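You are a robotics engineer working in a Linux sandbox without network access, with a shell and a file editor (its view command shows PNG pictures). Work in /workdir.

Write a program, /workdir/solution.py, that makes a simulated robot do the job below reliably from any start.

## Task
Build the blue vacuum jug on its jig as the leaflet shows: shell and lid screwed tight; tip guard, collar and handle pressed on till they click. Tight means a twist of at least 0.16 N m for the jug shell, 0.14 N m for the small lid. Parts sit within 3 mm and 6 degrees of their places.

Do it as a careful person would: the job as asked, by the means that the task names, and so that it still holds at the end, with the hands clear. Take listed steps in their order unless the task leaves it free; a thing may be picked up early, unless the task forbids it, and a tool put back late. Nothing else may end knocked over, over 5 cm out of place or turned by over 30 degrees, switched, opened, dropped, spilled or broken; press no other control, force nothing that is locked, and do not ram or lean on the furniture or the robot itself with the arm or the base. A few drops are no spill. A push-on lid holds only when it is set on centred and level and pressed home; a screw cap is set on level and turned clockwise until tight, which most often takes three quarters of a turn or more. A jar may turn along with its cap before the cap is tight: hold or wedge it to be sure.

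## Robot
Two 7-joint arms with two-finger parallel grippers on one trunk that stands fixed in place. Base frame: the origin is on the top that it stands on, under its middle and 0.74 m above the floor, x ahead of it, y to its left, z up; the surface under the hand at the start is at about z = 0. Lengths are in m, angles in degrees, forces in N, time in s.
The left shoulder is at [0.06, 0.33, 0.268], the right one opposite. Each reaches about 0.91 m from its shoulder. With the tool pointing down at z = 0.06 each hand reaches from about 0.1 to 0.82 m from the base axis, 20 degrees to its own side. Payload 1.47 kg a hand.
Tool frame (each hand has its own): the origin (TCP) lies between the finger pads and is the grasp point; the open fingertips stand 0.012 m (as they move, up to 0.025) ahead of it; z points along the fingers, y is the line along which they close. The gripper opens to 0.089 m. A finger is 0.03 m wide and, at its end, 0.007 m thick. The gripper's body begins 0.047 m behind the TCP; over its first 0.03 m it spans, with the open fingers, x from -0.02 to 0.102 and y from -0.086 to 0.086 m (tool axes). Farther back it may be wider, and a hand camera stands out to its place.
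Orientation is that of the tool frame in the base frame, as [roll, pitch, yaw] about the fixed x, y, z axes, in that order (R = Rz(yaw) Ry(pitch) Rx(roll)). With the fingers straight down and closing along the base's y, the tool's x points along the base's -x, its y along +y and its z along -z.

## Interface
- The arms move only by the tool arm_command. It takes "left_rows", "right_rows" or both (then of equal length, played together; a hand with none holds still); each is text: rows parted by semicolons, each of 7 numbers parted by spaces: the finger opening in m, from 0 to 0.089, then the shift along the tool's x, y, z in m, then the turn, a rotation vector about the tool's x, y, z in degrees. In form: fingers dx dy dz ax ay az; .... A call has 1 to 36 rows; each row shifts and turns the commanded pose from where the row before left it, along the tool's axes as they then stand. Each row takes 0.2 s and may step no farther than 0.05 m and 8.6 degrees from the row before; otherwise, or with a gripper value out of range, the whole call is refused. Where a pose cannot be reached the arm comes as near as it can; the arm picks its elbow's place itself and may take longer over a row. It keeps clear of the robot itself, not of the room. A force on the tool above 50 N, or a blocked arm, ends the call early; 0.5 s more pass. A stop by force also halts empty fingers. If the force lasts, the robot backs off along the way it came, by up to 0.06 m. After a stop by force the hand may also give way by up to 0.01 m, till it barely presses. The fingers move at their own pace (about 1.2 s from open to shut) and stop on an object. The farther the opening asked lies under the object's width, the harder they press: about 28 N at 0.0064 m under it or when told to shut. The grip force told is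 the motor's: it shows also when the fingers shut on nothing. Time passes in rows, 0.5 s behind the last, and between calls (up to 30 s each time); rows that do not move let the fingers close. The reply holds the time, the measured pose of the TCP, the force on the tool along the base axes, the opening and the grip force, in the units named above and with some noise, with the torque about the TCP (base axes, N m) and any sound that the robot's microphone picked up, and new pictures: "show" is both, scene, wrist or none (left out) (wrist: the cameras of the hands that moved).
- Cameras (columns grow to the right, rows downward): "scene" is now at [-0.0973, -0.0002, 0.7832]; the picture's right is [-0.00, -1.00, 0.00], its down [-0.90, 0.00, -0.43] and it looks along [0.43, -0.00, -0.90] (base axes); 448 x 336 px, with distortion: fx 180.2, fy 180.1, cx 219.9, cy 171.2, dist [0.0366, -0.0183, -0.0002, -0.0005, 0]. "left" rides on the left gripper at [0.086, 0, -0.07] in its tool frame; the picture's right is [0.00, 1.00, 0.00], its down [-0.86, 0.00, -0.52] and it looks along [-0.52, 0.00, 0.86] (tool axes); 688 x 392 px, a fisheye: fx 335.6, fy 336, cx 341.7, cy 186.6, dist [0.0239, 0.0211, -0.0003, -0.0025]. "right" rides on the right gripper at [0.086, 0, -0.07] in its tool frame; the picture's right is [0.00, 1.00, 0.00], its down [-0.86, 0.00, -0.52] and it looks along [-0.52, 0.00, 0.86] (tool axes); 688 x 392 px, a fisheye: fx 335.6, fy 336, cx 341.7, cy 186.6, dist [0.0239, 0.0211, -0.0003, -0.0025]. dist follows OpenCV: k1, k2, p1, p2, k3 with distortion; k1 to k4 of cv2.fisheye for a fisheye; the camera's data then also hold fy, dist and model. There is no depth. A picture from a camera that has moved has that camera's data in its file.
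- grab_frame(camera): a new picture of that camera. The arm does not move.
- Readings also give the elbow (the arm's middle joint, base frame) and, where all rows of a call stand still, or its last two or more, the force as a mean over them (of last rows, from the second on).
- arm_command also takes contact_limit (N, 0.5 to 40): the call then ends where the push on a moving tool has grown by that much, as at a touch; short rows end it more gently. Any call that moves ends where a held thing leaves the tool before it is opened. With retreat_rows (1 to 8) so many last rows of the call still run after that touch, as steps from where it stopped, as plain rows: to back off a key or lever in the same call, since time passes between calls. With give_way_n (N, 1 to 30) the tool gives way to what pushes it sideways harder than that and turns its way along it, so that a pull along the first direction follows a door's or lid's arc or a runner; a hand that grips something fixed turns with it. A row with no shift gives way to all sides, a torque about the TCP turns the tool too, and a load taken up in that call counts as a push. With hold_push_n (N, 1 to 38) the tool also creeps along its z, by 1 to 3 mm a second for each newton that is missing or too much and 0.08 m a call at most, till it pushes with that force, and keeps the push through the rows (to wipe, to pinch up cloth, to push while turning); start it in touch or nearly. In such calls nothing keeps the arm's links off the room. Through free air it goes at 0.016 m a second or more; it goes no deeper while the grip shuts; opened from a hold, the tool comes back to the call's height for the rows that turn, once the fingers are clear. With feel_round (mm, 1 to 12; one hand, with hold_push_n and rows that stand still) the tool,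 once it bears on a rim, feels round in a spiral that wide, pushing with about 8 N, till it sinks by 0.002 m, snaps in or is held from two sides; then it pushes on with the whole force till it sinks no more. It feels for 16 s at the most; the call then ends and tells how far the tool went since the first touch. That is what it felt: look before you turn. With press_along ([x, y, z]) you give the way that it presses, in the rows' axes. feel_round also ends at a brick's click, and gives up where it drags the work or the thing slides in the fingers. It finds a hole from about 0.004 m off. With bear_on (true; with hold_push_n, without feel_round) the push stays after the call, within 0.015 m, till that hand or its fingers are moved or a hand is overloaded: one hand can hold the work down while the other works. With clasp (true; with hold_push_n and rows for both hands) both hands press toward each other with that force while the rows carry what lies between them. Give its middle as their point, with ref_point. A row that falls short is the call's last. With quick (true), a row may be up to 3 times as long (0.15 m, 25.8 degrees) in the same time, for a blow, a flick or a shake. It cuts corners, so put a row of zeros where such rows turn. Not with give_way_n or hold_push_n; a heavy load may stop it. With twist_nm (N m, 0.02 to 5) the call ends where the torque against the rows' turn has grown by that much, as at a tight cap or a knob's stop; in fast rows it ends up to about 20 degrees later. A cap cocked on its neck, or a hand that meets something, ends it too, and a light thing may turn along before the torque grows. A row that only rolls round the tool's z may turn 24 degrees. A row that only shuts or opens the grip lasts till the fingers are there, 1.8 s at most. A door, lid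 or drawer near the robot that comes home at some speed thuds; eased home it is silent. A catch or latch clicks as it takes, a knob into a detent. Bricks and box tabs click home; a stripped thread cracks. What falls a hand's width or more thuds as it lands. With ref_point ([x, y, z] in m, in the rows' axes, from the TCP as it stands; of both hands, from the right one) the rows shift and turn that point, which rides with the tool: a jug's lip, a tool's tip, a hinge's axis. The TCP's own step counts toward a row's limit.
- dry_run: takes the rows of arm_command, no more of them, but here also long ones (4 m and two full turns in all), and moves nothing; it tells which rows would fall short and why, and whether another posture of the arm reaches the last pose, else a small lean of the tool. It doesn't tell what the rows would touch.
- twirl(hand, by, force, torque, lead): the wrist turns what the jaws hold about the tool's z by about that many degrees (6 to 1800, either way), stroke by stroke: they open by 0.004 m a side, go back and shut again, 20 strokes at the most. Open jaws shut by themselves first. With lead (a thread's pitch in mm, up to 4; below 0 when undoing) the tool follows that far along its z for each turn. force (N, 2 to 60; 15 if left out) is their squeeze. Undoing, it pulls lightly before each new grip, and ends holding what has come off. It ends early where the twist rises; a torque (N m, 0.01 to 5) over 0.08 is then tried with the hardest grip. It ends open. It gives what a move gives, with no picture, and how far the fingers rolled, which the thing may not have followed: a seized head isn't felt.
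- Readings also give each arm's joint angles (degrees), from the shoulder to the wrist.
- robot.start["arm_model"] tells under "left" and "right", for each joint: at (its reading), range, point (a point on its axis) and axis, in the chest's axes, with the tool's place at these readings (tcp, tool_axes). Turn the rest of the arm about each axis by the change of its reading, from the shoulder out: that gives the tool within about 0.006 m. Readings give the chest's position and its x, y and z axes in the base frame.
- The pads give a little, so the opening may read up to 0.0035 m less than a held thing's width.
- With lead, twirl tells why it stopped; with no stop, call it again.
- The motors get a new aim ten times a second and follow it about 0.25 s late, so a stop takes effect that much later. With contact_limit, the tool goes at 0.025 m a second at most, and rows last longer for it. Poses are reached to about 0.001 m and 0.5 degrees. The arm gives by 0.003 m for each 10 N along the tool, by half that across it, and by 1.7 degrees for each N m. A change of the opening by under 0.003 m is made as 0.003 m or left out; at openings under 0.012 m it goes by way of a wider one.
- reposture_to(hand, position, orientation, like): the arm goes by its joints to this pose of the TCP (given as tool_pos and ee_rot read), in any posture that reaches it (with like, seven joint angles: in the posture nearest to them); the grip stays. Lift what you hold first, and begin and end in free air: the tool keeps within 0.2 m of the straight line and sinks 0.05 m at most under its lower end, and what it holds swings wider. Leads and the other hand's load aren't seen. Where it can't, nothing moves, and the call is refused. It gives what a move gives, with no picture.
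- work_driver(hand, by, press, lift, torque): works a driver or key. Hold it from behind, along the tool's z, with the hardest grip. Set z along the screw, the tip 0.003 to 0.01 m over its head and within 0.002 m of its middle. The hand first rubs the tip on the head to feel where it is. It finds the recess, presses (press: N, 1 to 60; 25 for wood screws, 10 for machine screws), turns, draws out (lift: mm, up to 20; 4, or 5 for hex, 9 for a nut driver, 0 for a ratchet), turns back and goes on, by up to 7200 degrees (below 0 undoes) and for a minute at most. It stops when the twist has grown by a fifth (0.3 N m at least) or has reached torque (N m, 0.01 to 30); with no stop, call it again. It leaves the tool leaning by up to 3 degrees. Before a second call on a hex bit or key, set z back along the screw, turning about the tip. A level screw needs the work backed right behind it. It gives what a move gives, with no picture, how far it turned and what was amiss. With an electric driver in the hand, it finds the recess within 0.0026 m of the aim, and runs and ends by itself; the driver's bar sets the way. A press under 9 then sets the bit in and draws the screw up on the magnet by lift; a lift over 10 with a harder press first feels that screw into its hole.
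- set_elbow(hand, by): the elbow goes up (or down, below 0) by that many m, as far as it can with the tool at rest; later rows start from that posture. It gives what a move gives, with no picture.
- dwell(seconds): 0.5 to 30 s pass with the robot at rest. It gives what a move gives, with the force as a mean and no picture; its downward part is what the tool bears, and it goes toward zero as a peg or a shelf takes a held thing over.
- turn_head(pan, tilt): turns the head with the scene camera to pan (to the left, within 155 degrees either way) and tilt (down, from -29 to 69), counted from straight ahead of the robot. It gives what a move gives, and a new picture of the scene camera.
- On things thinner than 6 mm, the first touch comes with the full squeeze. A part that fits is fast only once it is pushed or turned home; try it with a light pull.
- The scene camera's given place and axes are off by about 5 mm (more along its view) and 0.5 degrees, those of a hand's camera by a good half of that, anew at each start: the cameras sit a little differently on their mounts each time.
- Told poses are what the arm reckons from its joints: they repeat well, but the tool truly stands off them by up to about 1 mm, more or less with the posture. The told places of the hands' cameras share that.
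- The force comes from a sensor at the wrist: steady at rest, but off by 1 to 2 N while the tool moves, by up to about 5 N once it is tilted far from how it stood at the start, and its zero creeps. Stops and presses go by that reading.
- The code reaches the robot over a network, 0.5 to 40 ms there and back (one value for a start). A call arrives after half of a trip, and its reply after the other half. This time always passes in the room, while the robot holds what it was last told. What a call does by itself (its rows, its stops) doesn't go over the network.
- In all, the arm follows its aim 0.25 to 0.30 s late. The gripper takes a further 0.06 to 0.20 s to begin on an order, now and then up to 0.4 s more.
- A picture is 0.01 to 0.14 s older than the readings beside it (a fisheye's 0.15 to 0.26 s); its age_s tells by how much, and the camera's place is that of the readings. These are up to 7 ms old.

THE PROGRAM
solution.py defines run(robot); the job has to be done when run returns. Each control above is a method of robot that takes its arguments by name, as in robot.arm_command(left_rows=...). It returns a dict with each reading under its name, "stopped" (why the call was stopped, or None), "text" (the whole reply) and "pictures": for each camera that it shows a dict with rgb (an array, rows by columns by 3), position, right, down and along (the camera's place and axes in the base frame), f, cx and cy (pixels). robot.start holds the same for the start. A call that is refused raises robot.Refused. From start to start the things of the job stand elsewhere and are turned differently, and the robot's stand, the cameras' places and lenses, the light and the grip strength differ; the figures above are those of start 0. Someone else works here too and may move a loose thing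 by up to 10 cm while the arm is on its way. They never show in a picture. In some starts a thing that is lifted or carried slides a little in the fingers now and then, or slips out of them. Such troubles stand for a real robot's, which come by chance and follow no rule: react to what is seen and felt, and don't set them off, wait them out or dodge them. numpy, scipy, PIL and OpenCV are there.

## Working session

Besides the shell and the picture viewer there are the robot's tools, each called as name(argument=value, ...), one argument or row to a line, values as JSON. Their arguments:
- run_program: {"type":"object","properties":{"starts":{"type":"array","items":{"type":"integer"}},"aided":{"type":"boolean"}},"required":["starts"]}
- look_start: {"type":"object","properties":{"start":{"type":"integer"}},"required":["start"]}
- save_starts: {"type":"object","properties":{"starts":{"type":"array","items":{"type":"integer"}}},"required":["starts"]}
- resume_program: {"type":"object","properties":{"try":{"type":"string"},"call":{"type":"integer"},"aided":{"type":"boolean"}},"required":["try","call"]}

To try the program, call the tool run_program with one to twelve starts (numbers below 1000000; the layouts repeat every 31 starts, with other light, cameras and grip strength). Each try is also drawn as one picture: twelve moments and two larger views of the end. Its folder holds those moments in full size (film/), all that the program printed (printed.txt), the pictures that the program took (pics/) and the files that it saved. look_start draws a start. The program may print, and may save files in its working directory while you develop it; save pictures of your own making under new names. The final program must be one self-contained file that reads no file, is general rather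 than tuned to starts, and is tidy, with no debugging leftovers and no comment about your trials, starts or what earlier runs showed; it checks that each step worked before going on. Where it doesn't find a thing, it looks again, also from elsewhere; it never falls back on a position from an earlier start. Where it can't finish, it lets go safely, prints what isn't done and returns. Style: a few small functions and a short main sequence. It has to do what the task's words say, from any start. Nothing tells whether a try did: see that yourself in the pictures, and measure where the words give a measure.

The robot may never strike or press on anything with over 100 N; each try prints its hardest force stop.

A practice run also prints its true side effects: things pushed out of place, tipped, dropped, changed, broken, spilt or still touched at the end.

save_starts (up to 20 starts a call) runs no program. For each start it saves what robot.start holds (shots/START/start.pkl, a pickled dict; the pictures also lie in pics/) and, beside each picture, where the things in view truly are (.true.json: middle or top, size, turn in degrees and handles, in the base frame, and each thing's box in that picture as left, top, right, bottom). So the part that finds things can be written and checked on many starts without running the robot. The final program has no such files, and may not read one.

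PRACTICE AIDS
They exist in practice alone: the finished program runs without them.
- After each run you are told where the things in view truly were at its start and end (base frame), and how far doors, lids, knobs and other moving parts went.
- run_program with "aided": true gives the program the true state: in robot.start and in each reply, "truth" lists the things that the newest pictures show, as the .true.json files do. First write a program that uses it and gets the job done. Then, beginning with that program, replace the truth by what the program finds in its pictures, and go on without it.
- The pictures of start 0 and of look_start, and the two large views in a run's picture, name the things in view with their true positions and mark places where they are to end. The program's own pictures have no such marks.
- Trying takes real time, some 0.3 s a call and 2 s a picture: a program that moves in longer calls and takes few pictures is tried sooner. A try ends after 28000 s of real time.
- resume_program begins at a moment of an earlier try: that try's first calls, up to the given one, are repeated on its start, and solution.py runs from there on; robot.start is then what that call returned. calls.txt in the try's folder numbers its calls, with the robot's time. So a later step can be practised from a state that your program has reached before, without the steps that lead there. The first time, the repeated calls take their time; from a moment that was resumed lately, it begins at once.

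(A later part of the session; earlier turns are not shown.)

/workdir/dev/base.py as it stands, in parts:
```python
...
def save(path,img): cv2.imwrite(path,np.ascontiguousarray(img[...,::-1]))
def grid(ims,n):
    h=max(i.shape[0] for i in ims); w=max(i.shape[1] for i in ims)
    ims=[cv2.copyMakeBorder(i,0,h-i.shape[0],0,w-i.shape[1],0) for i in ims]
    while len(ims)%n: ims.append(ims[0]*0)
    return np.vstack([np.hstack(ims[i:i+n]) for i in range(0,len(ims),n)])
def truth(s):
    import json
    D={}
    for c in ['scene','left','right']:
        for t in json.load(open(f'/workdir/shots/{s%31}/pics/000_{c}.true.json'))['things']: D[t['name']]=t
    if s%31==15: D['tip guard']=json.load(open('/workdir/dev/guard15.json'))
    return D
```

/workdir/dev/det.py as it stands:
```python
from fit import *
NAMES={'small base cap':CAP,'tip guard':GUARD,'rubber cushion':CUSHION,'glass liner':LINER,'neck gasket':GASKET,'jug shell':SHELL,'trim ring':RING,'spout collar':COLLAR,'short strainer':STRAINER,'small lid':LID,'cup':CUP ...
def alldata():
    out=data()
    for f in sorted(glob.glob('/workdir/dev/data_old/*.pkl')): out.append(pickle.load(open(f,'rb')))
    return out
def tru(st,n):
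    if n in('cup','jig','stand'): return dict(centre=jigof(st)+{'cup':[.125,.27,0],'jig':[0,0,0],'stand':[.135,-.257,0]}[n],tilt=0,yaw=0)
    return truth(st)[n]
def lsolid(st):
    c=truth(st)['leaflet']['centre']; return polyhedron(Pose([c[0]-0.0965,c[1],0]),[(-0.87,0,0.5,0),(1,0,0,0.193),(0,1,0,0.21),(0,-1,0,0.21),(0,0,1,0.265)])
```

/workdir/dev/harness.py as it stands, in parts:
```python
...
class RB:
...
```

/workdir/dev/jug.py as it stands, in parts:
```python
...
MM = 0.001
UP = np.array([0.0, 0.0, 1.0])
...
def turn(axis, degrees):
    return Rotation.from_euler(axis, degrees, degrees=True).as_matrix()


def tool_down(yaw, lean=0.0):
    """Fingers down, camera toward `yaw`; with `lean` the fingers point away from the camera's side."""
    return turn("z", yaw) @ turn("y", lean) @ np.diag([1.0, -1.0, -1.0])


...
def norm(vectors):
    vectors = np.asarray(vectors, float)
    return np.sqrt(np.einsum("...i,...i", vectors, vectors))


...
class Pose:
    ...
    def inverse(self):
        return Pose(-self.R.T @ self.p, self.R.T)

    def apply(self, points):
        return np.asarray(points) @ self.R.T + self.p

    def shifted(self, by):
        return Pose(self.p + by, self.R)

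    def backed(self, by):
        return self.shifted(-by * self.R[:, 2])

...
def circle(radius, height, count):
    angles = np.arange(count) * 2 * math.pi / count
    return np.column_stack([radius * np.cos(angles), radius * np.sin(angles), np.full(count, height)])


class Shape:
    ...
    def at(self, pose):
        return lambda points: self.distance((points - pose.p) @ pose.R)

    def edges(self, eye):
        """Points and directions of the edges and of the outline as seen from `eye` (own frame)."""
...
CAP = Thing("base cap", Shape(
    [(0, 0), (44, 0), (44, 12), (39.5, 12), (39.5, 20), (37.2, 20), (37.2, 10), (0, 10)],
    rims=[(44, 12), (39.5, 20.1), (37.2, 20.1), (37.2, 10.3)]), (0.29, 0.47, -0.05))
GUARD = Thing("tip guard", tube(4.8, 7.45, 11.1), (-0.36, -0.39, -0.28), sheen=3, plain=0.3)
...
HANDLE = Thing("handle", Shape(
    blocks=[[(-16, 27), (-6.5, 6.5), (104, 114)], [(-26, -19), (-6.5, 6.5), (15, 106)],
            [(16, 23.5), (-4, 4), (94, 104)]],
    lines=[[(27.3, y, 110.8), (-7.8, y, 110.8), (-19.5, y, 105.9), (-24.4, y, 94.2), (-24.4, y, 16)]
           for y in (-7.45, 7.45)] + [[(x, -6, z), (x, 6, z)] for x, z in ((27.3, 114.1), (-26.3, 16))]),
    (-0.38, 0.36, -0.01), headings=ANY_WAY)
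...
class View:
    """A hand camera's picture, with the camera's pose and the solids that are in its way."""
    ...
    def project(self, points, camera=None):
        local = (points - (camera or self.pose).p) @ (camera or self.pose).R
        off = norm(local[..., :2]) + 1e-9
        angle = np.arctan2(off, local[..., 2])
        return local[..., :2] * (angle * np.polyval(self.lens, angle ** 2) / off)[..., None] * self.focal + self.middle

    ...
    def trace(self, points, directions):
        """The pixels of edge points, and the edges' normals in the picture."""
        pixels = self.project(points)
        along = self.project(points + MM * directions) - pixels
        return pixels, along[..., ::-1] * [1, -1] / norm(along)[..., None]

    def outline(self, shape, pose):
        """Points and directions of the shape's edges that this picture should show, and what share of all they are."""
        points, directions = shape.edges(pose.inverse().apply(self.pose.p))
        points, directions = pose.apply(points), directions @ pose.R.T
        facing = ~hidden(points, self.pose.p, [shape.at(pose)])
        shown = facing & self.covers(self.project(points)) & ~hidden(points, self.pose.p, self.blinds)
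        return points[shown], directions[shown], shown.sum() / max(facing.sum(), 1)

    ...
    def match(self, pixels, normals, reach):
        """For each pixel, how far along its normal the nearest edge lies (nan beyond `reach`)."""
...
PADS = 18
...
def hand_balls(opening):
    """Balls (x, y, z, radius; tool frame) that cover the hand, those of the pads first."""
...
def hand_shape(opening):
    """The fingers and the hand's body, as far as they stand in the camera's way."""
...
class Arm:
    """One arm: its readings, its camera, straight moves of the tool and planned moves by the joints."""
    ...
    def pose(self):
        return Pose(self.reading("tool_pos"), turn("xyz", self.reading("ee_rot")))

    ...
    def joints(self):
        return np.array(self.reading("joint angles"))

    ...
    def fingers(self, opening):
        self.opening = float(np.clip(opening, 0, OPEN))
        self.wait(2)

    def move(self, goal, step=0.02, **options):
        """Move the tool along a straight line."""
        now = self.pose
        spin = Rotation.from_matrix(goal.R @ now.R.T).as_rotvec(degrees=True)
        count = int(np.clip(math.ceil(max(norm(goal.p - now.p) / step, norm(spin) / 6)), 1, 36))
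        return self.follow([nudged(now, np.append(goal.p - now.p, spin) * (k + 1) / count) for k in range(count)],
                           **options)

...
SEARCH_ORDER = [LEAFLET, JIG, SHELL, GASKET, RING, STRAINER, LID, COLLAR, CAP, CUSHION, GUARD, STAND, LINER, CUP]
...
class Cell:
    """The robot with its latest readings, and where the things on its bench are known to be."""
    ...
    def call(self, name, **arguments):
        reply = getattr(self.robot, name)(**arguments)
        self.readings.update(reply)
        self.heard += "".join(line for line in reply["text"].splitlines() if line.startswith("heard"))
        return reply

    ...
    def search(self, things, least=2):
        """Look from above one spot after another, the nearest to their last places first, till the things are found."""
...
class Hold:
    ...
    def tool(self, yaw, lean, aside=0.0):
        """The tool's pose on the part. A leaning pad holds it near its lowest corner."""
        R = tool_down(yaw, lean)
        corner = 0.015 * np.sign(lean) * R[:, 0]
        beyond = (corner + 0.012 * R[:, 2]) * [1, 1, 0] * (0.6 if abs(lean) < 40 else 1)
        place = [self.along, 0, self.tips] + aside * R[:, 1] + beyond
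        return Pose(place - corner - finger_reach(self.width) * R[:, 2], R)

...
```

```bash
cd /workdir && grep -A16 "=== STEP" runs/037_start101/log.txt | cut -c1-500; tail -12 runs/037_start101/calls.txt | cut -c1-400
cat > dev/lk.py <<'E'
"""view the looks saved by the harness"""
import sys,pickle,glob,os
sys.path.insert(0,'/workdir/dev')
import jug
from jug import *
import base
np.set_printoptions(precision=4,suppress=True,linewidth=170)
ALL={t.name:t for t in [*SEARCH_ORDER,HANDLE]}
def load(run,n):
    d=glob.glob(f'/workdir/runs/{run}*')[0]
    L=pickle.load(open(f'{d}/looks/{n:04d}.pkl','rb')); p=dict(L['pic']); p['rgb']=cv2.imdecode(p['rgb'],1)
    V=View(p,L['mount'],[hand_shape(L['width']).at(L['tool'])]); V.rgb=p['rgb']; V.L=L; V.tool=L['tool']; return V
def overlay(V,shape,pose,n=450,pad=1.15,gain=1.3,dots=True):
    pts,nr=V.trace(*V.outline(shape,pose)[:2]); allp=V.project(pose.apply(shape.edges(pose.inverse().apply(V.pose.p))[0]))
    lo,hi=allp.min(0),allp.max(0); m=(lo+hi)/2; s=n/((hi-lo).max()*pad+6)
    im=cv2.warpAffine(V.rgb,np.array([[s,0,n/2-s*m[0]],[0,s,n/2-s*m[1]]]),(n,n),flags=cv2.INTER_CUBIC); im=(255*(im/255.)**(1/gain)).astype(np.uint8)
    if len(pts) and dots:
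        o=V.match(pts,nr,1.5)
        for p,k in zip((pts-m)*s+n/2,o): cv2.circle(im,(int(round(p[0])),int(round(p[1]))),1,(0,255,0) if abs(k)<1 else (255,0,255),-1)
    return im
def show(ims,n=3,f='m1'): base.save(f'/workdir/{f}.png',base.grid(ims,n))
def tpose(V,name,th):
    t=V.L['truth'][name]; return Pose(np.array(t['centre'])-th.shape.height/2*UP)
E
cd dev && python - <<'E'
from lk import *
V=load('037_start106',148); lp=V.tool@V.L['load'][1]; print(V.L['truth']['tip guard'], lp.p, V.L['truth']['small base cap'])
tp=tpose(V,'tip guard',GUARD)
W=load('037_start106',137)
show([overlay(V,GUARD.shape,lp,pad=2),overlay(V,GUARD.shape,tp,pad=2),overlay(V,GUARD.shape,tp,pad=2,dots=False),overlay(W,GUARD.shape,tpose(W,'tip guard',GUARD),pad=2),overlay(V,CAP.shape,V.L['where']['base cap']),overlay(V,CAP.shape,V.L['where']['base cap'],dots=False)])
E
```

```text
 42  144s === STEP base cap
 42  146s take cushion left lean 35 [-19. -24.   0. 168.  13.  69.  13.]
 43  149s    . arm l 2  127.0 [0.3301, 0.3598, 0.36] [-179.8, 0.2, 0.1] q7 -5.9 F [-0.4, -0.1, -0.3] M [0.01, -0.06, 0.0] w 0.048 0.1 
 44  150s    . rep l 1  128.5 [0.1923, 0.3275, 0.0807] [179.9, 35.2, 40.1] q7 13.1 F [0.2, 0.5, -0.5] M [-0.03, 0.03, 0.0] w 0.048 0.0 
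 45  151s    . arm l 1 {'show': 'wrist'} 129.3 [0.1926, 0.3275, 0.081] [179.9, 35.1, 39.8] q7 13.1 F [0.2, 0.6, -0.4] M [-0.04, 0.02, 0.01] w 0.048 0.1 
 45  152s close_look cushion True [0.83] [161.  302.1   0. ] t0.0 y0.0 | err [-1.  -0.9 -0.1] truth t0 y-57.0
 46  152s    . arm l 1  130.1 [0.1889, 0.326, 0.0758] [179.9, 35.1, 39.8] q7 12.8 F [0.1, 0.4, -0.4] M [-0.02, 0.02, 0.0] w 0.048 0.1 
 47  153s    . arm l 6 {'contact_limit': 8} 131.2 [0.1836, 0.3211, 0.0669] [-179.7, 34.8, 40.6] q7 13.5 F [0.3, 0.4, -0.4] M [-0.01, 0.05, -0.01] w 0.048 0.1 
 48  154s    . arm l 3  131.9 [0.1835, 0.3212, 0.0669] [-179.7, 34.8, 40.6] q7 13.5 F [0.2, 0.4, -0.5] M [-0.02, 0.04, -0.01] w 0.048 0.1 
 49  155s    . arm l 3  132.7 [0.1836, 0.3212, 0.0669] [-179.7, 34.8, 40.6] q7 13.5 F [0.2, 0.3, -0.5] M [-0.01, 0.04, -0.02] w 0.048 0.0 
 50  155s    . arm l 3  133.4 [0.1836, 0.3212, 0.0669] [-179.7, 34.8, 40.6] q7 13.5 F [0.3, 0.3, -0.6] M [-0.01, 0.06, -0.02] w 0.048 0.1 
 51  156s    . arm l 3  134.2 [0.1836, 0.3212, 0.0669] [-179.7, 34.8, 40.6] q7 13.5 F [0.3, 0.3, -0.6] M [-0.01, 0.05, -0.02] w 0.048 0.0 
 52  157s    . arm l 1 {'show': 'wrist'} 134.9 [0.1836, 0.3212, 0.0669] [-179.7, 34.8, 40.6] q7 13.5 F [0.3, 0.4, -0.5] M [-0.01, 0.05, -0.01] w 0.048 0.1 
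 52  157s close_look cushion True [0.79] [160.4 301.3   0. ] t0.0 y0.0 | err [-1.6 -1.7 -0.1] truth t0 y-57.0
 53  158s    . arm l 3  135.8 [0.1836, 0.3212, 0.0669] [-179.7, 34.8, 40.6] q7 13.5 F [0.3, 0.3, -0.5] M [-0.01, 0.05, -0.02] w 0.048 0.1 
 54  159s    . arm l 3  136.5 [0.1836, 0.3212, 0.0669] [-179.7, 34.8, 40.6] q7 13.5 F [0.3, 0.3, -0.5] M [-0.01, 0.04, -0.01] w 0.048 0.0 
 55  159s    . arm l 3  137.3 [0.1836, 0.3212, 0.0669] [-179.7, 34.8, 40.6] q7 13.5 F [0.2, 0.3, -0.5] M [-0.01, 0.05, -0.01] w 0.048 0.0 
46 130.1 s arm_command
47 131.2 s arm_command
48 131.9 s arm_command
49 132.7 s arm_command
50 133.4 s arm_command
51 134.2 s arm_command
52 134.9 s arm_command
53 135.8 s arm_command
54 136.5 s arm_command
55 137.3 s arm_command
56 138.0 s arm_command
57 139.3 s arm_command
{'name': 'tip guard', 'centre': [0.28, 0.011, 0.053], 'size': [0.015, 0.015, 0.011], 'yaw': -105.0, 'tilt': 0, 'foot_top_z': [0.047, 0.058]} [0.2806 0.0108 0.0473] {'name': 'small base cap', 'centre': [0.28, 0.01, 0.022], 'size': [0.087, 0.087, 0.02], 'yaw': 146.0, 'tilt': 0, 'foot_top_z': [0.012, 0.032]}
```

View /workdir/m1.png

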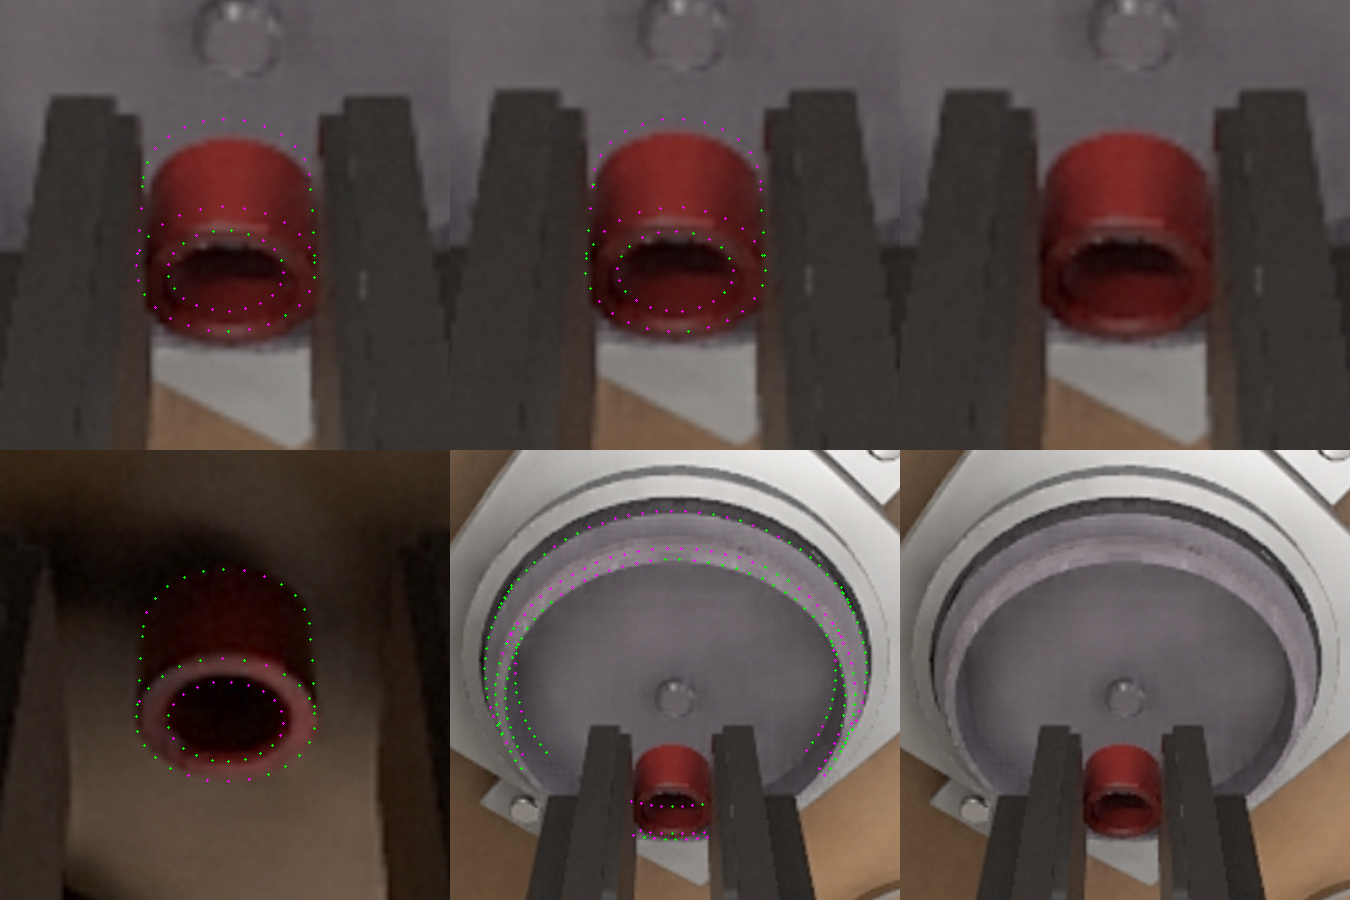

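```bash
cd /workdir && cat > solution.py <<'E'
import sys; sys.path.insert(0,'/workdir/dev')
import harness, pickle
from jug import *
def run(robot):
    S=pickle.load(open('/workdir/runs/037_start101/state_42.pkl','rb'))
    c=Cell(harness.RB(robot,S)); a=c.arms[0]; a.opening=0.048
    r=robot.dry_run(left_rows='; '.join(['0.048 0 0 0.009 0 0 0']*6)); print(r['text'], {k:v for k,v in r.items() if k!='text'})
    print(a.joints)
    a.move(a.pose.backed(0.03)); a.move(Pose([0.3,0.3,0.2],a.pose.R)); a.move(Pose([0.3,0.25,0.2],tool_down(0)))
    def step(d,n):
        out=[]
        for k in range(n):
            c.call('arm_command',left_rows=f'0.048 {d[0]} {d[1]} 0 0 0 0'); out.append((a.pose.p[:2]*1000-[300,250]).round(1).tolist()+a.joints.tolist())
        for o in out: print(o)
    step((0.0003,0),8); print(); step((-0.0003,0),10); print(); step((0,0.0003),8); print(); step((0,-0.0003),8)
E
```

```text
(no output)
```

resume_program(
  try="037_start101",
  call=46,
)

```text
start 101: the program ran to its end; ended at 161 s after 38 calls; force stops 0; side effects: none; picture: runs/038_start101/film.png
truly, at the start (base frame, m): small base cap middle [0.369, -0.106, 0.01], turned 72.0 degrees; rubber cushion middle [0.162, 0.303, 0.006], turned -57.0 degrees; glass liner middle [0.485, 0.311, 0.068], turned -117.0 degrees; neck gasket middle [0.402, 0.184, 0.006], turned -55.0 degrees; trim ring middle [0.245, -0.168, 0.002], turned -58.0 degrees; short strainer middle [0.189, -0.011, 0.021], turned 99.0 degrees; tip guard middle [0.323, 0.163, 0.006], turned -1.0 degrees; jug shell middle [0.204, 0.224, 0.043], turned 94.0 degrees; spout collar middle [0.273, -0.297, 0.018], turned -71.0 degrees; jug handle middle [0.415, -0.251, 0.064], turned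 90.0 degrees; small lid middle [0.496, -0.39, 0.016], turned 126.0 degrees; leaflet middle [0.566, 0.015, 0.133], turned -89.0 degrees
truly, at the end (base frame, m): small base cap middle [0.369, -0.106, 0.01], turned 72.0 degrees; rubber cushion middle [0.162, 0.303, 0.006], turned -57.0 degrees; glass liner middle [0.485, 0.311, 0.068], turned -117.0 degrees; neck gasket middle [0.402, 0.184, 0.006], turned -55.0 degrees; trim ring middle [0.245, -0.168, 0.002], turned -58.0 degrees; short strainer middle [0.189, -0.011, 0.021], turned 99.0 degrees; tip guard middle [0.323, 0.163, 0.006], turned -1.0 degrees; jug shell middle [0.204, 0.224, 0.043], turned 94.0 degrees; spout collar middle [0.273, -0.297, 0.018], turned -71.0 degrees; jug handle middle [0.415, -0.251, 0.064], turned 90.0 degrees; small lid middle [0.496, -0.39, 0.016], turned 126.0 degrees; leaflet middle [0.566, 0.015, 0.133], turned -89.0 degrees
left hand would fall short: row 2, 3, 4, 5, 6 (row 2: the arm would meet the robot's body; short by 0.007 m and 0.0 degrees; no clear posture reaches the last pose from here) {'stopped': None, 'left hand would fall short': "row 2, 3, 4, 5, 6 (row 2: the arm would meet the robot's body; short by 0.007 m and 0.0 degrees; no clear posture reaches the last pose from here)", 'pictures': {}}
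[-18.3 -23.4  -0.6 168.7  12.7  68.4  12.8]
[1.5, 0.3, 1.3, -45.5, 15.2, 157.7, 11.5, 67.4, 7.8]
[1.4, 0.3, 1.3, -45.5, 15.2, 157.7, 11.5, 67.4, 7.8]
[1.4, 0.3, 1.3, -45.5, 15.2, 157.7, 11.5, 67.4, 7.8]
[1.4, 0.3, 1.3, -45.5, 15.2, 157.7, 11.5, 67.4, 7.8]
[2.4, 0.3, 1.2, -45.2, 15.2, 157.5, 11.4, 67.2, 7.8]
[2.3, 0.3, 1.2, -45.2, 15.2, 157.6, 11.4, 67.2, 7.8]
[2.3, 0.3, 1.2, -45.2, 15.2, 157.6, 11.4, 67.2, 7.8]
[3.3, 0.5, 1.2, -44.9, 15.2, 157.4, 11.4, 67.1, 7.8]

[3.2, 0.5, 1.2, -45.0, 15.2, 157.4, 11.4, 67.1, 7.8]
[2.1, 0.6, 1.3, -45.3, 15.2, 157.6, 11.4, 67.2, 7.8]
[2.2, 0.6, 1.2, -45.2, 15.2, 157.6, 11.4, 67.2, 7.8]
[2.2, 0.6, 1.2, -45.2, 15.2, 157.6, 11.4, 67.2, 7.8]
[1.2, 0.2, 1.3, -45.5, 15.2, 157.7, 11.5, 67.3, 7.8]
[1.3, 0.2, 1.3, -45.5, 15.2, 157.7, 11.5, 67.3, 7.8]
[1.3, 0.2, 1.3, -45.5, 15.2, 157.7, 11.5, 67.3, 7.8]
[1.3, 0.2, 1.3, -45.5, 15.2, 157.7, 11.5, 67.3, 7.8]
[0.1, 0.4, 1.4, -45.8, 15.2, 157.9, 11.5, 67.5, 7.9]
[0.2, 0.4, 1.4, -45.7, 15.2, 157.8, 11.5, 67.5, 7.9]

[0.2, 0.4, 1.4, -45.7, 15.2, 157.8, 11.5, 67.5, 7.9]
[0.3, -0.6, 1.5, -45.7, 15.3, 157.8, 11.6, 67.4, 8.0]
[0.3, -0.6, 1.5, -45.7, 15.3, 157.8, 11.6, 67.4, 8.0]
[0.3, -0.6, 1.5, -45.7, 15.3, 157.8, 11.6, 67.4, 8.0]
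[0.2, -1.7, 1.5, -45.6, 15.5, 157.7, 11.7, 67.4, 8.1]
[0.2, -1.6, 1.5, -45.6, 15.5, 157.8, 11.7, 67.4, 8.1]
[0.2, -1.6, 1.5, -45.6, 15.5, 157.8, 11.7, 67.4, 8.1]
[0.0, -2.7, 1.6, -45.6, 15.6, 157.7, 11.8, 67.4, 8.3]

[0.3, -1.5, 1.5, -45.6, 15.4, 157.7, 11.7, 67.4, 8.2]
[0.3, -1.5, 1.5, -45.6, 15.5, 157.8, 11.7, 67.4, 8.2]
[0.3, -1.5, 1.5, -45.6, 15.5, 157.8, 11.7, 67.4, 8.2]
[0.3, -1.5, 1.5, -45.6, 15.5, 157.8, 11.7, 67.4, 8.2]
[0.2, -0.5, 1.5, -45.7, 15.3, 157.8, 11.6, 67.4, 8.0]
[0.3, -0.6, 1.5, -45.7, 15.3, 157.8, 11.6, 67.4, 8.0]
[0.2, -0.6, 1.5, -45.7, 15.3, 157.8, 11.6, 67.4, 8.0]
[0.1, 0.5, 1.4, -45.7, 15.2, 157.9, 11.5, 67.4, 7.9]
```

```bash
cd /workdir && cat > solution.py <<'E'
import sys; sys.path.insert(0,'/workdir/dev')
import harness, pickle
from jug import *
def run(robot):
    S=pickle.load(open('/workdir/runs/037_start101/state_42.pkl','rb'))
    c=Cell(harness.RB(robot,S)); a=c.arms[0]; a.opening=0.048
    a.move(a.pose.backed(0.03)); a.move(Pose([0.3,0.3,0.2],a.pose.R))
    rng=np.random.default_rng(0)
    def err(g): return f'{((a.pose.p-g.p)*1000).round(1)} {Rotation.from_matrix(a.pose.R@g.R.T).as_rotvec(degrees=True).round(1)}'
    def rows(poses,cmd,**k):
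        steps=[x.inverse()@y for x,y in zip([cmd,*poses],poses)]
        c.call('arm_command',left_rows='; '.join(' '.join(f'{v:.6f}' for v in (0.048,*s.p,*Rotation.from_matrix(s.R).as_rotvec(degrees=True))) for s in steps),**k); return poses[-1]
    for t in range(3):
        g=Pose([0.33+0.04*t,0.25-0.03*t,0.25],tool_down(30*t))
        c.call('reposture_to',hand='left',position=g.p.tolist(),orientation=[180,0,30*t]); cmd=g
        print('rep',err(g)); cmd=rows([cmd],cmd); print('still',err(cmd)); cmd=rows([cmd]*5,cmd); print('still',err(cmd))
        for dz,n,k in ((3,1,{}),(3,1,{}),(2,1,{}),(4,1,{}),(4,3,{}),(10,2,{}),(4,3,{'contact_limit':5}),(-20,2,{}),(3,1,{})):
            d=np.append(rng.uniform(-1,1,2),-dz)*MM
            cmd=rows([cmd.shifted(d*(i+1)) for i in range(n)],cmd,**k); e=err(cmd); cmd=rows([cmd],cmd); print(dz,n,k,e,'|',err(cmd))
E
```

```text
(no output)
```

resume_program(
  try="037_start101",
  call=46,
)

```text
start 101: the program ran to its end; ended at 188 s after 65 calls; force stops 0; side effects: none; picture: runs/039_start101/film.png
truly, at the start (base frame, m): small base cap middle [0.369, -0.106, 0.01], turned 72.0 degrees; rubber cushion middle [0.162, 0.303, 0.006], turned -57.0 degrees; glass liner middle [0.485, 0.311, 0.068], turned -117.0 degrees; neck gasket middle [0.402, 0.184, 0.006], turned -55.0 degrees; trim ring middle [0.245, -0.168, 0.002], turned -58.0 degrees; short strainer middle [0.189, -0.011, 0.021], turned 99.0 degrees; tip guard middle [0.323, 0.163, 0.006], turned -1.0 degrees; jug shell middle [0.204, 0.224, 0.043], turned 94.0 degrees; spout collar middle [0.273, -0.297, 0.018], turned -71.0 degrees; jug handle middle [0.415, -0.251, 0.064], turned 90.0 degrees; small lid middle [0.496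, -0.39, 0.016], turned 126.0 degrees; leaflet middle [0.566, 0.015, 0.133], turned -89.0 degrees
truly, at the end (base frame, m): small base cap middle [0.369, -0.106, 0.01], turned 72.0 degrees; rubber cushion middle [0.162, 0.303, 0.006], turned -57.0 degrees; glass liner middle [0.485, 0.311, 0.068], turned -117.0 degrees; neck gasket middle [0.402, 0.184, 0.006], turned -55.0 degrees; trim ring middle [0.245, -0.168, 0.002], turned -58.0 degrees; short strainer middle [0.189, -0.011, 0.021], turned 99.0 degrees; tip guard middle [0.323, 0.163, 0.006], turned -1.0 degrees; jug shell middle [0.204, 0.224, 0.043], turned 94.0 degrees; spout collar middle [0.273, -0.297, 0.018], turned -71.0 degrees; jug handle middle [0.415, -0.251, 0.064], turned 90.0 degrees; small lid middle [0.496, -0.39, 0.016], turned 126.0 degrees; leaflet middle [0.566, 0.015, 0.133], turned -89.0 degrees
rep [-0.4  0.1  0. ] [ 0.2 -0.1 -0.1]
still [-0.3  0.2  0.1] [0.1 0.  0.1]
still [-0.3  0.2  0.1] [0.1 0.  0.1]
3 1 {} [-0.5  0.2 -0.4] [0.1 0.  0.1] | [-0.5  0.3 -0.2] [0.1 0.  0.1]
3 1 {} [-0.3 -0.1 -0.5] [0.1 0.  0.1] | [-0.3  0.  -0.4] [0.1 0.  0.1]
2 1 {} [ 0.   0.3 -0.5] [0.1 0.  0.1] | [ 0.   0.3 -0.4] [0.1 0.  0.1]
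4 1 {} [ 0.3 -0.4 -0.4] [0.1 0.  0.1] | [ 0.2 -0.3 -0.4] [0.1 0.  0.1]
4 3 {} [-0.3  0.5  0.2] [0.1 0.  0.1] | [-0.2  0.3  0.6] [0.1 0.  0.1]
10 2 {} [-0.2  0.1  0.4] [0.1 0.  0.1] | [-0.4  0.2  0.2] [0.1 0.  0.1]
4 3 {'contact_limit': 5} [ 0.   0.2 -0.1] [0.1 0.  0.1] | [-0.1  0.2 -0.2] [0.1 0.  0.1]
-20 2 {} [0.3 0.1 0.7] [ 0.1 -0.1  0.1] | [0.3 0.1 0.2] [0.1 0.  0.1]
3 1 {} [-0.6 -0.2 -0.1] [0.1 0.  0.1] | [-0.6 -0.2  0.2] [0.1 0.  0.1]
rep [0.3 0.3 0.4] [-0.2  0.1  0.2]
still [0.1 0.4 0.3] [-0.2 -0.   0. ]
still [0.1 0.4 0.2] [-0.2 -0.   0. ]
3 1 {} [ 0.4  0.3 -0.2] [-0.1  0.   0. ] | [0.4 0.3 0.2] [-0.2 -0.   0. ]
3 1 {} [0.4 0.1 0.1] [-0.1  0.   0. ] | [0.4 0.2 0.1] [-0.2 -0.   0. ]
2 1 {} [ 0.  -0.4  0.1] [-0.1  0.   0. ] | [ 0.1 -0.4  0.2] [-0.2 -0.   0. ]
4 1 {} [-0.3 -0.1 -0.3] [-0.1  0.   0. ] | [-0.2 -0.1  0.1] [-0.2 -0.   0. ]
4 3 {} [0.2 0.3 0.2] [-0.2 -0.   0. ] | [-0.   0.2  0.2] [-0.2 -0.   0. ]
10 2 {} [-0.3 -0.5 -0.5] [-0.2  0.1  0. ] | [-0.3 -0.4 -0.2] [-0.2 -0.   0. ]
4 3 {'contact_limit': 5} [-0.3  0.1  0.1] [-0.2  0.1  0. ] | [-0.4  0.1  0.1] [-0.2 -0.   0. ]
-20 2 {} [-0.6 -0.4  0.1] [-0.2 -0.   0. ] | [-0.4 -0.5 -0.1] [-0.2 -0.   0. ]
3 1 {} [-0.4 -0.3  0.4] [-0.1  0.   0. ] | [-0.3 -0.2  0.5] [-0.2 -0.   0. ]
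rep [0.3 0.5 0.1] [0.2 0.2 0. ]
still [ 0.2 -0.6 -0.1] [ 0.2  0.1 -0.2]
still [ 0.2 -0.5 -0.2] [ 0.2  0.1 -0.2]
3 1 {} [ 0.6  0.1 -0.3] [ 0.2  0.1 -0.2] | [ 0.5  0.  -0.1] [ 0.2  0.1 -0.2]
3 1 {} [-0.3  0.1 -0.8] [ 0.2  0.1 -0.2] | [-0.1  0.1 -0.5] [ 0.2  0.1 -0.2]
2 1 {} [-0.2  0.1  0.3] [ 0.2  0.1 -0.2] | [-0.2  0.3  0.3] [ 0.2  0.1 -0.2]
4 1 {} [ 0.  -0.6 -0.2] [ 0.2  0.1 -0.2] | [ 0.  -0.5  0. ] [ 0.2  0.1 -0.2]
4 3 {} [0.2 0.  0.2] [ 0.2  0.1 -0.2] | [-0.  0.  0.] [ 0.2  0.1 -0.2]
10 2 {} [-0.5  0.3 -0.2] [ 0.2  0.1 -0.2] | [-0.6  0.5  0. ] [ 0.2  0.1 -0.2]
4 3 {'contact_limit': 5} [0.1 0.1 0.1] [ 0.2  0.1 -0.2] | [0.2 0.4 0.1] [ 0.2  0.1 -0.2]
-20 2 {} [-0.1 -0.2  0.3] [ 0.2 -0.  -0.2] | [ 0.1 -0.1  0. ] [ 0.2  0.1 -0.2]
3 1 {} [ 0.2 -0.  -0.4] [ 0.2  0.1 -0.2] | [0.2 0.5 0.1] [ 0.2  0.1 -0.2]
```

```bash
cd /workdir
cd dev && python - <<'E'
from base import truth
import numpy as np
out=[]
for s in range(31):
    for n,t in truth(s).items():
        c=np.array(t['centre'][:2]); d=min(np.linalg.norm(c-[0.06,y]) for y in(0.33,-0.33))
        if d<0.16: out.append((round(d,3),s,n,c.tolist(),t['tilt']))
for o in sorted(out): print(o)
print(sorted((t['centre'][0],s,n) for s in range(31) for n,t in truth(s).items())[:12])
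E
cd ..; cat > solution.py <<'E'
import sys,re; sys.path.insert(0,'/workdir/dev')
import harness, pickle
from jug import *
def run(robot):
    S=pickle.load(open('/workdir/runs/037_start101/state_42.pkl','rb'))
    c=Cell(harness.RB(robot,S)); a=c.arms[0]; a.opening=0.048
    a.move(a.pose.backed(0.03)); a.move(Pose([0.28,0.33,0.2],a.pose.R)); out=[]
    for op in (0.03,0.085):
     a.fingers(op)
     for az in (0,-50):
      for lean,yaw in ((0,0),(0,90),(0,45),(20,0),(35,0),(35,45),(-35,180),(-20,180),(20,70),(35,80)):
        d=turn('z',az)[:,0]; R=tool_down(az+yaw if yaw<150 else az+yaw,lean)
        poses=[Pose(np.array([0.06,0.33,0.03])+r*d,R) for r in np.arange(0.22,0.079,-0.004)]
        steps=[x.inverse()@y for x,y in zip([a.pose,*poses],poses)]
        r=robot.dry_run(left_rows='; '.join(' '.join(f'{v:.6f}' for v in (op,*s.p,*Rotation.from_matrix(s.R).as_rotvec(degrees=True))) for s in steps[:36]))
        m=re.search(r'\(row (\d+): ([^;]*);',r['text'])
        if not m: print(op,az,lean,yaw,r['text'][:60]); continue
        k=int(m.group(1))-1; h=hand_balls(op); P=poses[k].apply(h[:,:3]); g=norm(P[:,:2]-[0.06,0.33])-h[:,3]; i=g.argmin()
        print(op,az,lean,yaw,'r',round(0.22-0.004*k,3),m.group(2)[14:],'gap',round(g[i],3),'z',P[i,2].round(3),'ball',i,'pads',g[:PADS].min().round(3))
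E
```

```text
(np.float64(0.101), 7, 'rubber cushion', [0.159, 0.312], 0)
(np.float64(0.106), 8, 'rubber cushion', [0.162, 0.303], 0)
(np.float64(0.109), 3, 'small base cap', [0.08, 0.223], 0)
(np.float64(0.118), 26, 'rubber cushion', [0.176, 0.354], 0)
(np.float64(0.121), 1, 'trim ring', [0.083, 0.211], 0)
(np.float64(0.129), 5, 'neck gasket', [0.106, 0.45], 0)
(np.float64(0.131), 3, 'glass liner', [0.167, 0.405], 0)
(np.float64(0.132), 25, 'short strainer', [0.185, -0.371], 0)
(np.float64(0.137), 4, 'tip guard', [0.162, 0.239], 0)
(np.float64(0.137), 17, 'small base cap', [0.066, 0.193], 0)
(np.float64(0.139), 9, 'small base cap', [0.102, 0.198], 0)
(np.float64(0.139), 14, 'small lid', [0.12, -0.205], 0)
(np.float64(0.141), 6, 'neck gasket', [0.178, 0.408], 0)
(np.float64(0.142), 6, 'rubber cushion', [0.122, 0.202], 0)
(np.float64(0.142), 29, 'rubber cushion', [0.195, 0.373], 0)
(np.float64(0.144), 12, 'neck gasket', [0.196, 0.376], 0)
(np.float64(0.144), 17, 'rubber cushion', [0.195, 0.381], 0)
(np.float64(0.145), 26, 'short strainer', [0.137, -0.207], 0)
(np.float64(0.146), 21, 'trim ring', [0.091, -0.187], 0)
(np.float64(0.147), 16, 'small base cap', [0.123, 0.197], 0)
(np.float64(0.148), 24, 'small base cap', [0.125, 0.197], 0)
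(np.float64(0.15), 23, 'small lid', [0.175, -0.233], 0)
(np.float64(0.151), 2, 'small base cap', [0.156, 0.213], 0)
(np.float64(0.152), 0, 'small base cap', [0.16, 0.216], 0)
(np.float64(0.153), 30, 'rubber cushion', [0.201, 0.27], 0)
(np.float64(0.154), 2, 'small lid', [0.213, -0.346], 0)
(np.float64(0.154), 5, 'rubber cushion', [0.179, 0.428], 0)
(np.float64(0.155), 15, 'glass liner', [0.04, 0.176], 0)
(np.float64(0.159), 15, 'small base cap', [0.219, 0.322], 0)
(np.float64(0.159), 27, 'tip guard', [0.159, 0.205], 0)
[(0.04, 15, 'glass liner'), (0.066, 17, 'small base cap'), (0.067, 10, 'short strainer'), (0.073, 11, 'small base cap'), (0.08, 3, 'small base cap'), (0.083, 1, 'trim ring'), (0.086, 18, 'small base cap'), (0.087, 30, 'small base cap'), (0.091, 21, 'trim ring'), (0.095, 6, 'trim ring'), (0.095, 26, 'small base cap'), (0.095, 28, 'jug shell')]
```

resume_program(
  try="037_start101",
  call=46,
)

```text
start 101: the program ran to its end; ended at 137 s after 44 calls; force stops 0; side effects: none; picture: runs/040_start101/film.png
truly, at the start (base frame, m): small base cap middle [0.369, -0.106, 0.01], turned 72.0 degrees; rubber cushion middle [0.162, 0.303, 0.006], turned -57.0 degrees; glass liner middle [0.485, 0.311, 0.068], turned -117.0 degrees; neck gasket middle [0.402, 0.184, 0.006], turned -55.0 degrees; trim ring middle [0.245, -0.168, 0.002], turned -58.0 degrees; short strainer middle [0.189, -0.011, 0.021], turned 99.0 degrees; tip guard middle [0.323, 0.163, 0.006], turned -1.0 degrees; jug shell middle [0.204, 0.224, 0.043], turned 94.0 degrees; spout collar middle [0.273, -0.297, 0.018], turned -71.0 degrees; jug handle middle [0.415, -0.251, 0.064], turned 90.0 degrees; small lid middle [0.496, -0.39, 0.016], turned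 126.0 degrees; leaflet middle [0.566, 0.015, 0.133], turned -89.0 degrees
truly, at the end (base frame, m): small base cap middle [0.369, -0.106, 0.01], turned 72.0 degrees; rubber cushion middle [0.162, 0.303, 0.006], turned -57.0 degrees; glass liner middle [0.485, 0.311, 0.068], turned -117.0 degrees; neck gasket middle [0.402, 0.184, 0.006], turned -55.0 degrees; trim ring middle [0.245, -0.168, 0.002], turned -58.0 degrees; short strainer middle [0.189, -0.011, 0.021], turned 99.0 degrees; tip guard middle [0.323, 0.163, 0.006], turned -1.0 degrees; jug shell middle [0.204, 0.224, 0.043], turned 94.0 degrees; spout collar middle [0.273, -0.297, 0.018], turned -71.0 degrees; jug handle middle [0.415, -0.251, 0.064], turned 90.0 degrees; small lid middle [0.496, -0.39, 0.016], turned 126.0 degrees; leaflet middle [0.566, 0.015, 0.133], turned -89.0 degrees
0.067 ball 19 pads 0.102
0.03 -50 0 0 r 0.168  end (1 is at the shoulder) gap 0.102 z 0.128 ball 30 pads 0.152
0.03 -50 0 90 r 0.168  end (1 is at the shoulder) gap 0.11 z 0.075 ball 19 pads 0.139
0.03 -50 0 45 r 0.168  end (1 is at the shoulder) gap 0.116 z 0.089 ball 20 pads 0.138
0.03 -50 20 0 r 0.088 meet the robot's body gap 0.058 z 0.136 ball 30 pads 0.069
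0.03 -50 35 0 r 0.092 meet the robot's body gap 0.07 z 0.019 ball 0 pads 0.07
0.03 -50 35 45 r 0.1 meet the robot's body gap 0.068 z 0.019 ball 0 pads 0.068
0.03 -50 -35 180 r 0.104 meet the robot's body gap 0.054 z 0.146 ball 32 pads 0.081
0.03 -50 -20 180 r 0.136 meet the robot's body gap 0.057 z 0.135 ball 32 pads 0.116
0.03 -50 20 70 r 0.132 meet the robot's body gap 0.084 z 0.091 ball 20 pads 0.101
0.03 -50 35 80 r 0.132 meet the robot's body gap 0.085 z 0.067 ball 19 pads 0.102
0.085 0 0 0 r 0.168  end (1 is at the shoulder) gap 0.102 z 0.128 ball 30 pads 0.158
0.085 0 0 90 r 0.176 meet the robot's body gap 0.09 z 0.086 ball 19 pads 0.119
0.085 0 0 45 r 0.176 meet the robot's body gap 0.122 z 0.086 ball 19 pads 0.129
0.085 0 20 0 r 0.092 meet the robot's body gap 0.062 z 0.136 ball 30 pads 0.087
0.085 0 35 0 r 0.084 meet the robot's body gap 0.08 z 0.028 ball 0 pads 0.08
0.085 0 35 45 r 0.12 meet the robot's body gap 0.076 z 0.028 ball 0 pads 0.076
0.085 0 -35 180 r 0.112 meet the robot's body gap 0.062 z 0.146 ball 32 pads 0.104
0.085 0 -20 180 r 0.14 meet the robot's body gap 0.061 z 0.135 ball 32 pads 0.131
0.085 0 20 70 r 0.14 meet the robot's body gap 0.076 z 0.083 ball 19 pads 0.085
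0.085 0 35 80 r 0.14 meet the robot's body gap 0.074 z 0.076 ball 19 pads 0.085
0.085 -50 0 0 r 0.168  end (1 is at the shoulder) gap 0.102 z 0.128 ball 30 pads 0.158
0.085 -50 0 90 r 0.168  end (1 is at the shoulder) gap 0.082 z 0.086 ball 19 pads 0.111
0.085 -50 0 45 r 0.168  end (1 is at the shoulder) gap 0.114 z 0.086 ball 19 pads 0.121
0.085 -50 20 0 r 0.088 meet the robot's body gap 0.058 z 0.136 ball 30 pads 0.084
0.085 -50 35 0 r 0.084 meet the robot's body gap 0.08 z 0.028 ball 9 pads 0.08
0.085 -50 35 45 r 0.116 meet the robot's body gap 0.072 z 0.028 ball 0 pads 0.072
0.085 -50 -35 180 r 0.104 meet the robot's body gap 0.054 z 0.146 ball 32 pads 0.097
0.085 -50 -20 180 r 0.136 meet the robot's body gap 0.057 z 0.135 ball 32 pads 0.127
0.085 -50 20 70 r 0.14 meet the robot's body gap 0.076 z 0.083 ball 19 pads 0.085
0.085 -50 35 80 r 0.144 meet the robot's body gap 0.077 z 0.076 ball 19 pads 0.089
```

```bash
cd /workdir && grep -ho "\[[\"'].*" runs/0*/log.txt runs/0*/printed.txt 2>/dev/null | sed 's/[0-9.-]\+/N/g' | sort | uniq -c | sort -rn | head -20 | cut -c1-420; cat dev/plantest.py
```

```text
     35 ['stops so far: N, the hardest at N N']
     18 ["stopped in row N (left hand): the force on the tool changed by as much as was asked; the commanded pose now lies on the row's line, as far along as the tool got"]
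     14 ["stopped in row N (right hand): the force on the tool changed by as much as was asked; the commanded pose now lies on the row's line, as far along as the tool got"]
      6 ['heard: snap']
      5 ["run"](Robot())
      3 ['stopped in row N (right hand): the held thing left the tool; the commanded pose is now the measured one']
      3 ['stopped in row N (left hand): the force on the tool passed its limit at N N (the readings are from after the stop); the commanded pose is now the measured one']
      2 ['the right tool went since the first touch: [N, N, N]']
      2 ['taken']
      2 ['stopped in row N (left hand): the torque grew by the amount asked; the commanded pose is now the measured one']
      2 ['stopped in row N (left hand): the held thing left the tool; the commanded pose is now the measured one']
      2 ['heard: thud, thud']
      2 ['fingers rolled: N', 'strokes: N', 'stopped: the twist at the wrist rose to the torque asked for']
      2 ['fingers rolled: N', 'strokes: N', 'stopped: the grip shut on nothing']
      1 ['yaw'],t['yaw']+N],off=(N,N,N)); P(a,heldNp); carry(a,N,heldNp[N])
      1 ['stops so far: N, the hardest at N N', 'stopped in row N (right hand): the force on the tool passed its limit at N N (the readings are from after the stop); the commanded pose is now the measured one']
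      1 ['stops so far: N, the hardest at N N', 'stopped (right hand): the held thing left the tool; the commanded pose is now the measured one']
      1 ['stopped', 'text', 't', 'left_tool_pos', 'left_ee_rot', 'left_force', 'left_moment', 'left_grip_width', 'left_gripper_force', 'left_joint angles', 'left_elbow', 'right_tool_pos', 'right_ee_rot', 'right_force', 'right_moment', 'right_grip_width', 'right_gripper_force', 'right_joint angles', 'right_elbow', "right joints allow a turn about the tool's z of", 'chest position', 'chest axes', 'head pan, tilt', 'pic
      1 ['stopped (left hand): the held thing left the tool; the commanded pose is now the measured one']
      1 ['shell',k]=cNsnap(a)
import sys; sys.path.insert(0,'/workdir/dev')
from det import *
import jug
NM={v:k for k,v in NAMES.items()}; NM[HANDLE]='jug handle'
AX=json.load(open('/workdir/dev/axis.json'))
def truepose(th,t,st=0):
    if t['tilt']>30:
        rest=th.tumbled[0][0]; p=Pose([0,0,0],turn('z',AX[str(st)] if th is SHELL else 0))@rest
        return p.shifted((np.array(t['centre'])-th.middle(p))*[1,1,0])
    return Pose([*t['centre'][:2],0],turn('z',t['yaw']))
class FR:
    class Refused(Exception): pass
    def __init__(s,st): s.start=pickle.load(open(f'/workdir/shots/{st}/start.pkl','rb'))
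def world(st):
    c=Cell(FR(st)); c.missing=set(); T=truth(st); j=jigof(st)
    c.where={JIG:Pose(j),CUP:Pose(j+[.125,.27,0]),STAND:Pose(j+[.135,-.257,0],turn('z',90)),LEAFLET:Pose([T['leaflet']['centre'][0]-0.0965,T['leaflet']['centre'][1],0])}
    for s in STEPS: c.where[s.part]=truepose(s.part,T[NM[s.part]],st)
    if norm(c.where[LINER].p-c.where[CUP].p)<0.01: c.where[LINER].p[2]=0.0045
    for a in c.arms: setq(a,a.options([[Pose([0.33,0.36*a.outward,0.36],tool_down(0))]],[HEAD_POLE])[0][2]) if 0 else setq(a,a.chain.solve([Pose([0.33,0.36*a.outward,0.36],tool_down(0))],POSTURES[:1],50)[0][0]); a.rest=a.joints
    return c
def setq(a,q,w=None):
    a.cell.readings[a.side+'_joint angles']=list(q)
    if w: a.cell.readings[a.side+'_grip_width']=w
def execute(c,step,plans_,onward,skip):
    """kinematic check of a plan; returns final pose"""
    for arm,load,q in plans_:
        grip=load.pose.inverse(); setq(arm,arm.rest,load.hold.opening)
        if arm.route(q,c.solids()) is None: continue
        pose=c.where.pop(step.part); setq(arm,arm.chain.solve([(pose@grip).shifted(0.06*UP)],[q])[0][0],load.hold.width); arm.load=load
        ways=onward(arm.load); res=None
        for cost,i,q2 in arm.options(ways,c.solids(skip))[:8]:
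            if arm.route(q2,c.solids()) is not None: res=ways[i][1]@arm.load.pose; break
        arm.load=None; setq(arm,arm.rest,OPEN)
        if res is None: c.where[step.part]=pose; print('[noroute]',end=''); continue
        c.where[step.part]=res
        return f"{arm.side[0]}{round(180-grip.tilt)}"
    return None
def restage(c,step):
    P,spots=restage_plans(c,step)
    r=execute(c,step,P,lambda l:putting(spots,l),[CUP]*(step.part is LINER))
    print(f'[{step.part.name}>{r}{"L"*(c.where[step.part].tilt>45)}]',end='',flush=True); return r
if __name__=='__main__':
  for st in eval(sys.argv[1]):
    t0=time.time(); c=world(st); print(st,end=': ')
    pend=[s for s in STEPS[1:] if not seat_plans(c,s,1)]
    for k,step in enumerate(STEPS):
        pend=[s for s in pend if s is not step and not seat_plans(c,s,1) and (not restage(c,s) or not seat_plans(c,s,1))]
        P=seat_plans(c,step)
        if not P and restage(c,step): P=seat_plans(c,step)
        r=execute(c,step,P,lambda l:seating(c,step,l),[JIG,*c.built])
        if not r: print(' FAIL',step.part.name,len(P),end=' ')
        else: print(r[0] if r[1:]=='0' or step.part is GASKET else f'({r})',end='',flush=True)
        c.where[step.part]=step.seats(c.where[JIG])[0]; c.built.append(step.part)
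    print(' ',round(time.time()-t0),'s')
```

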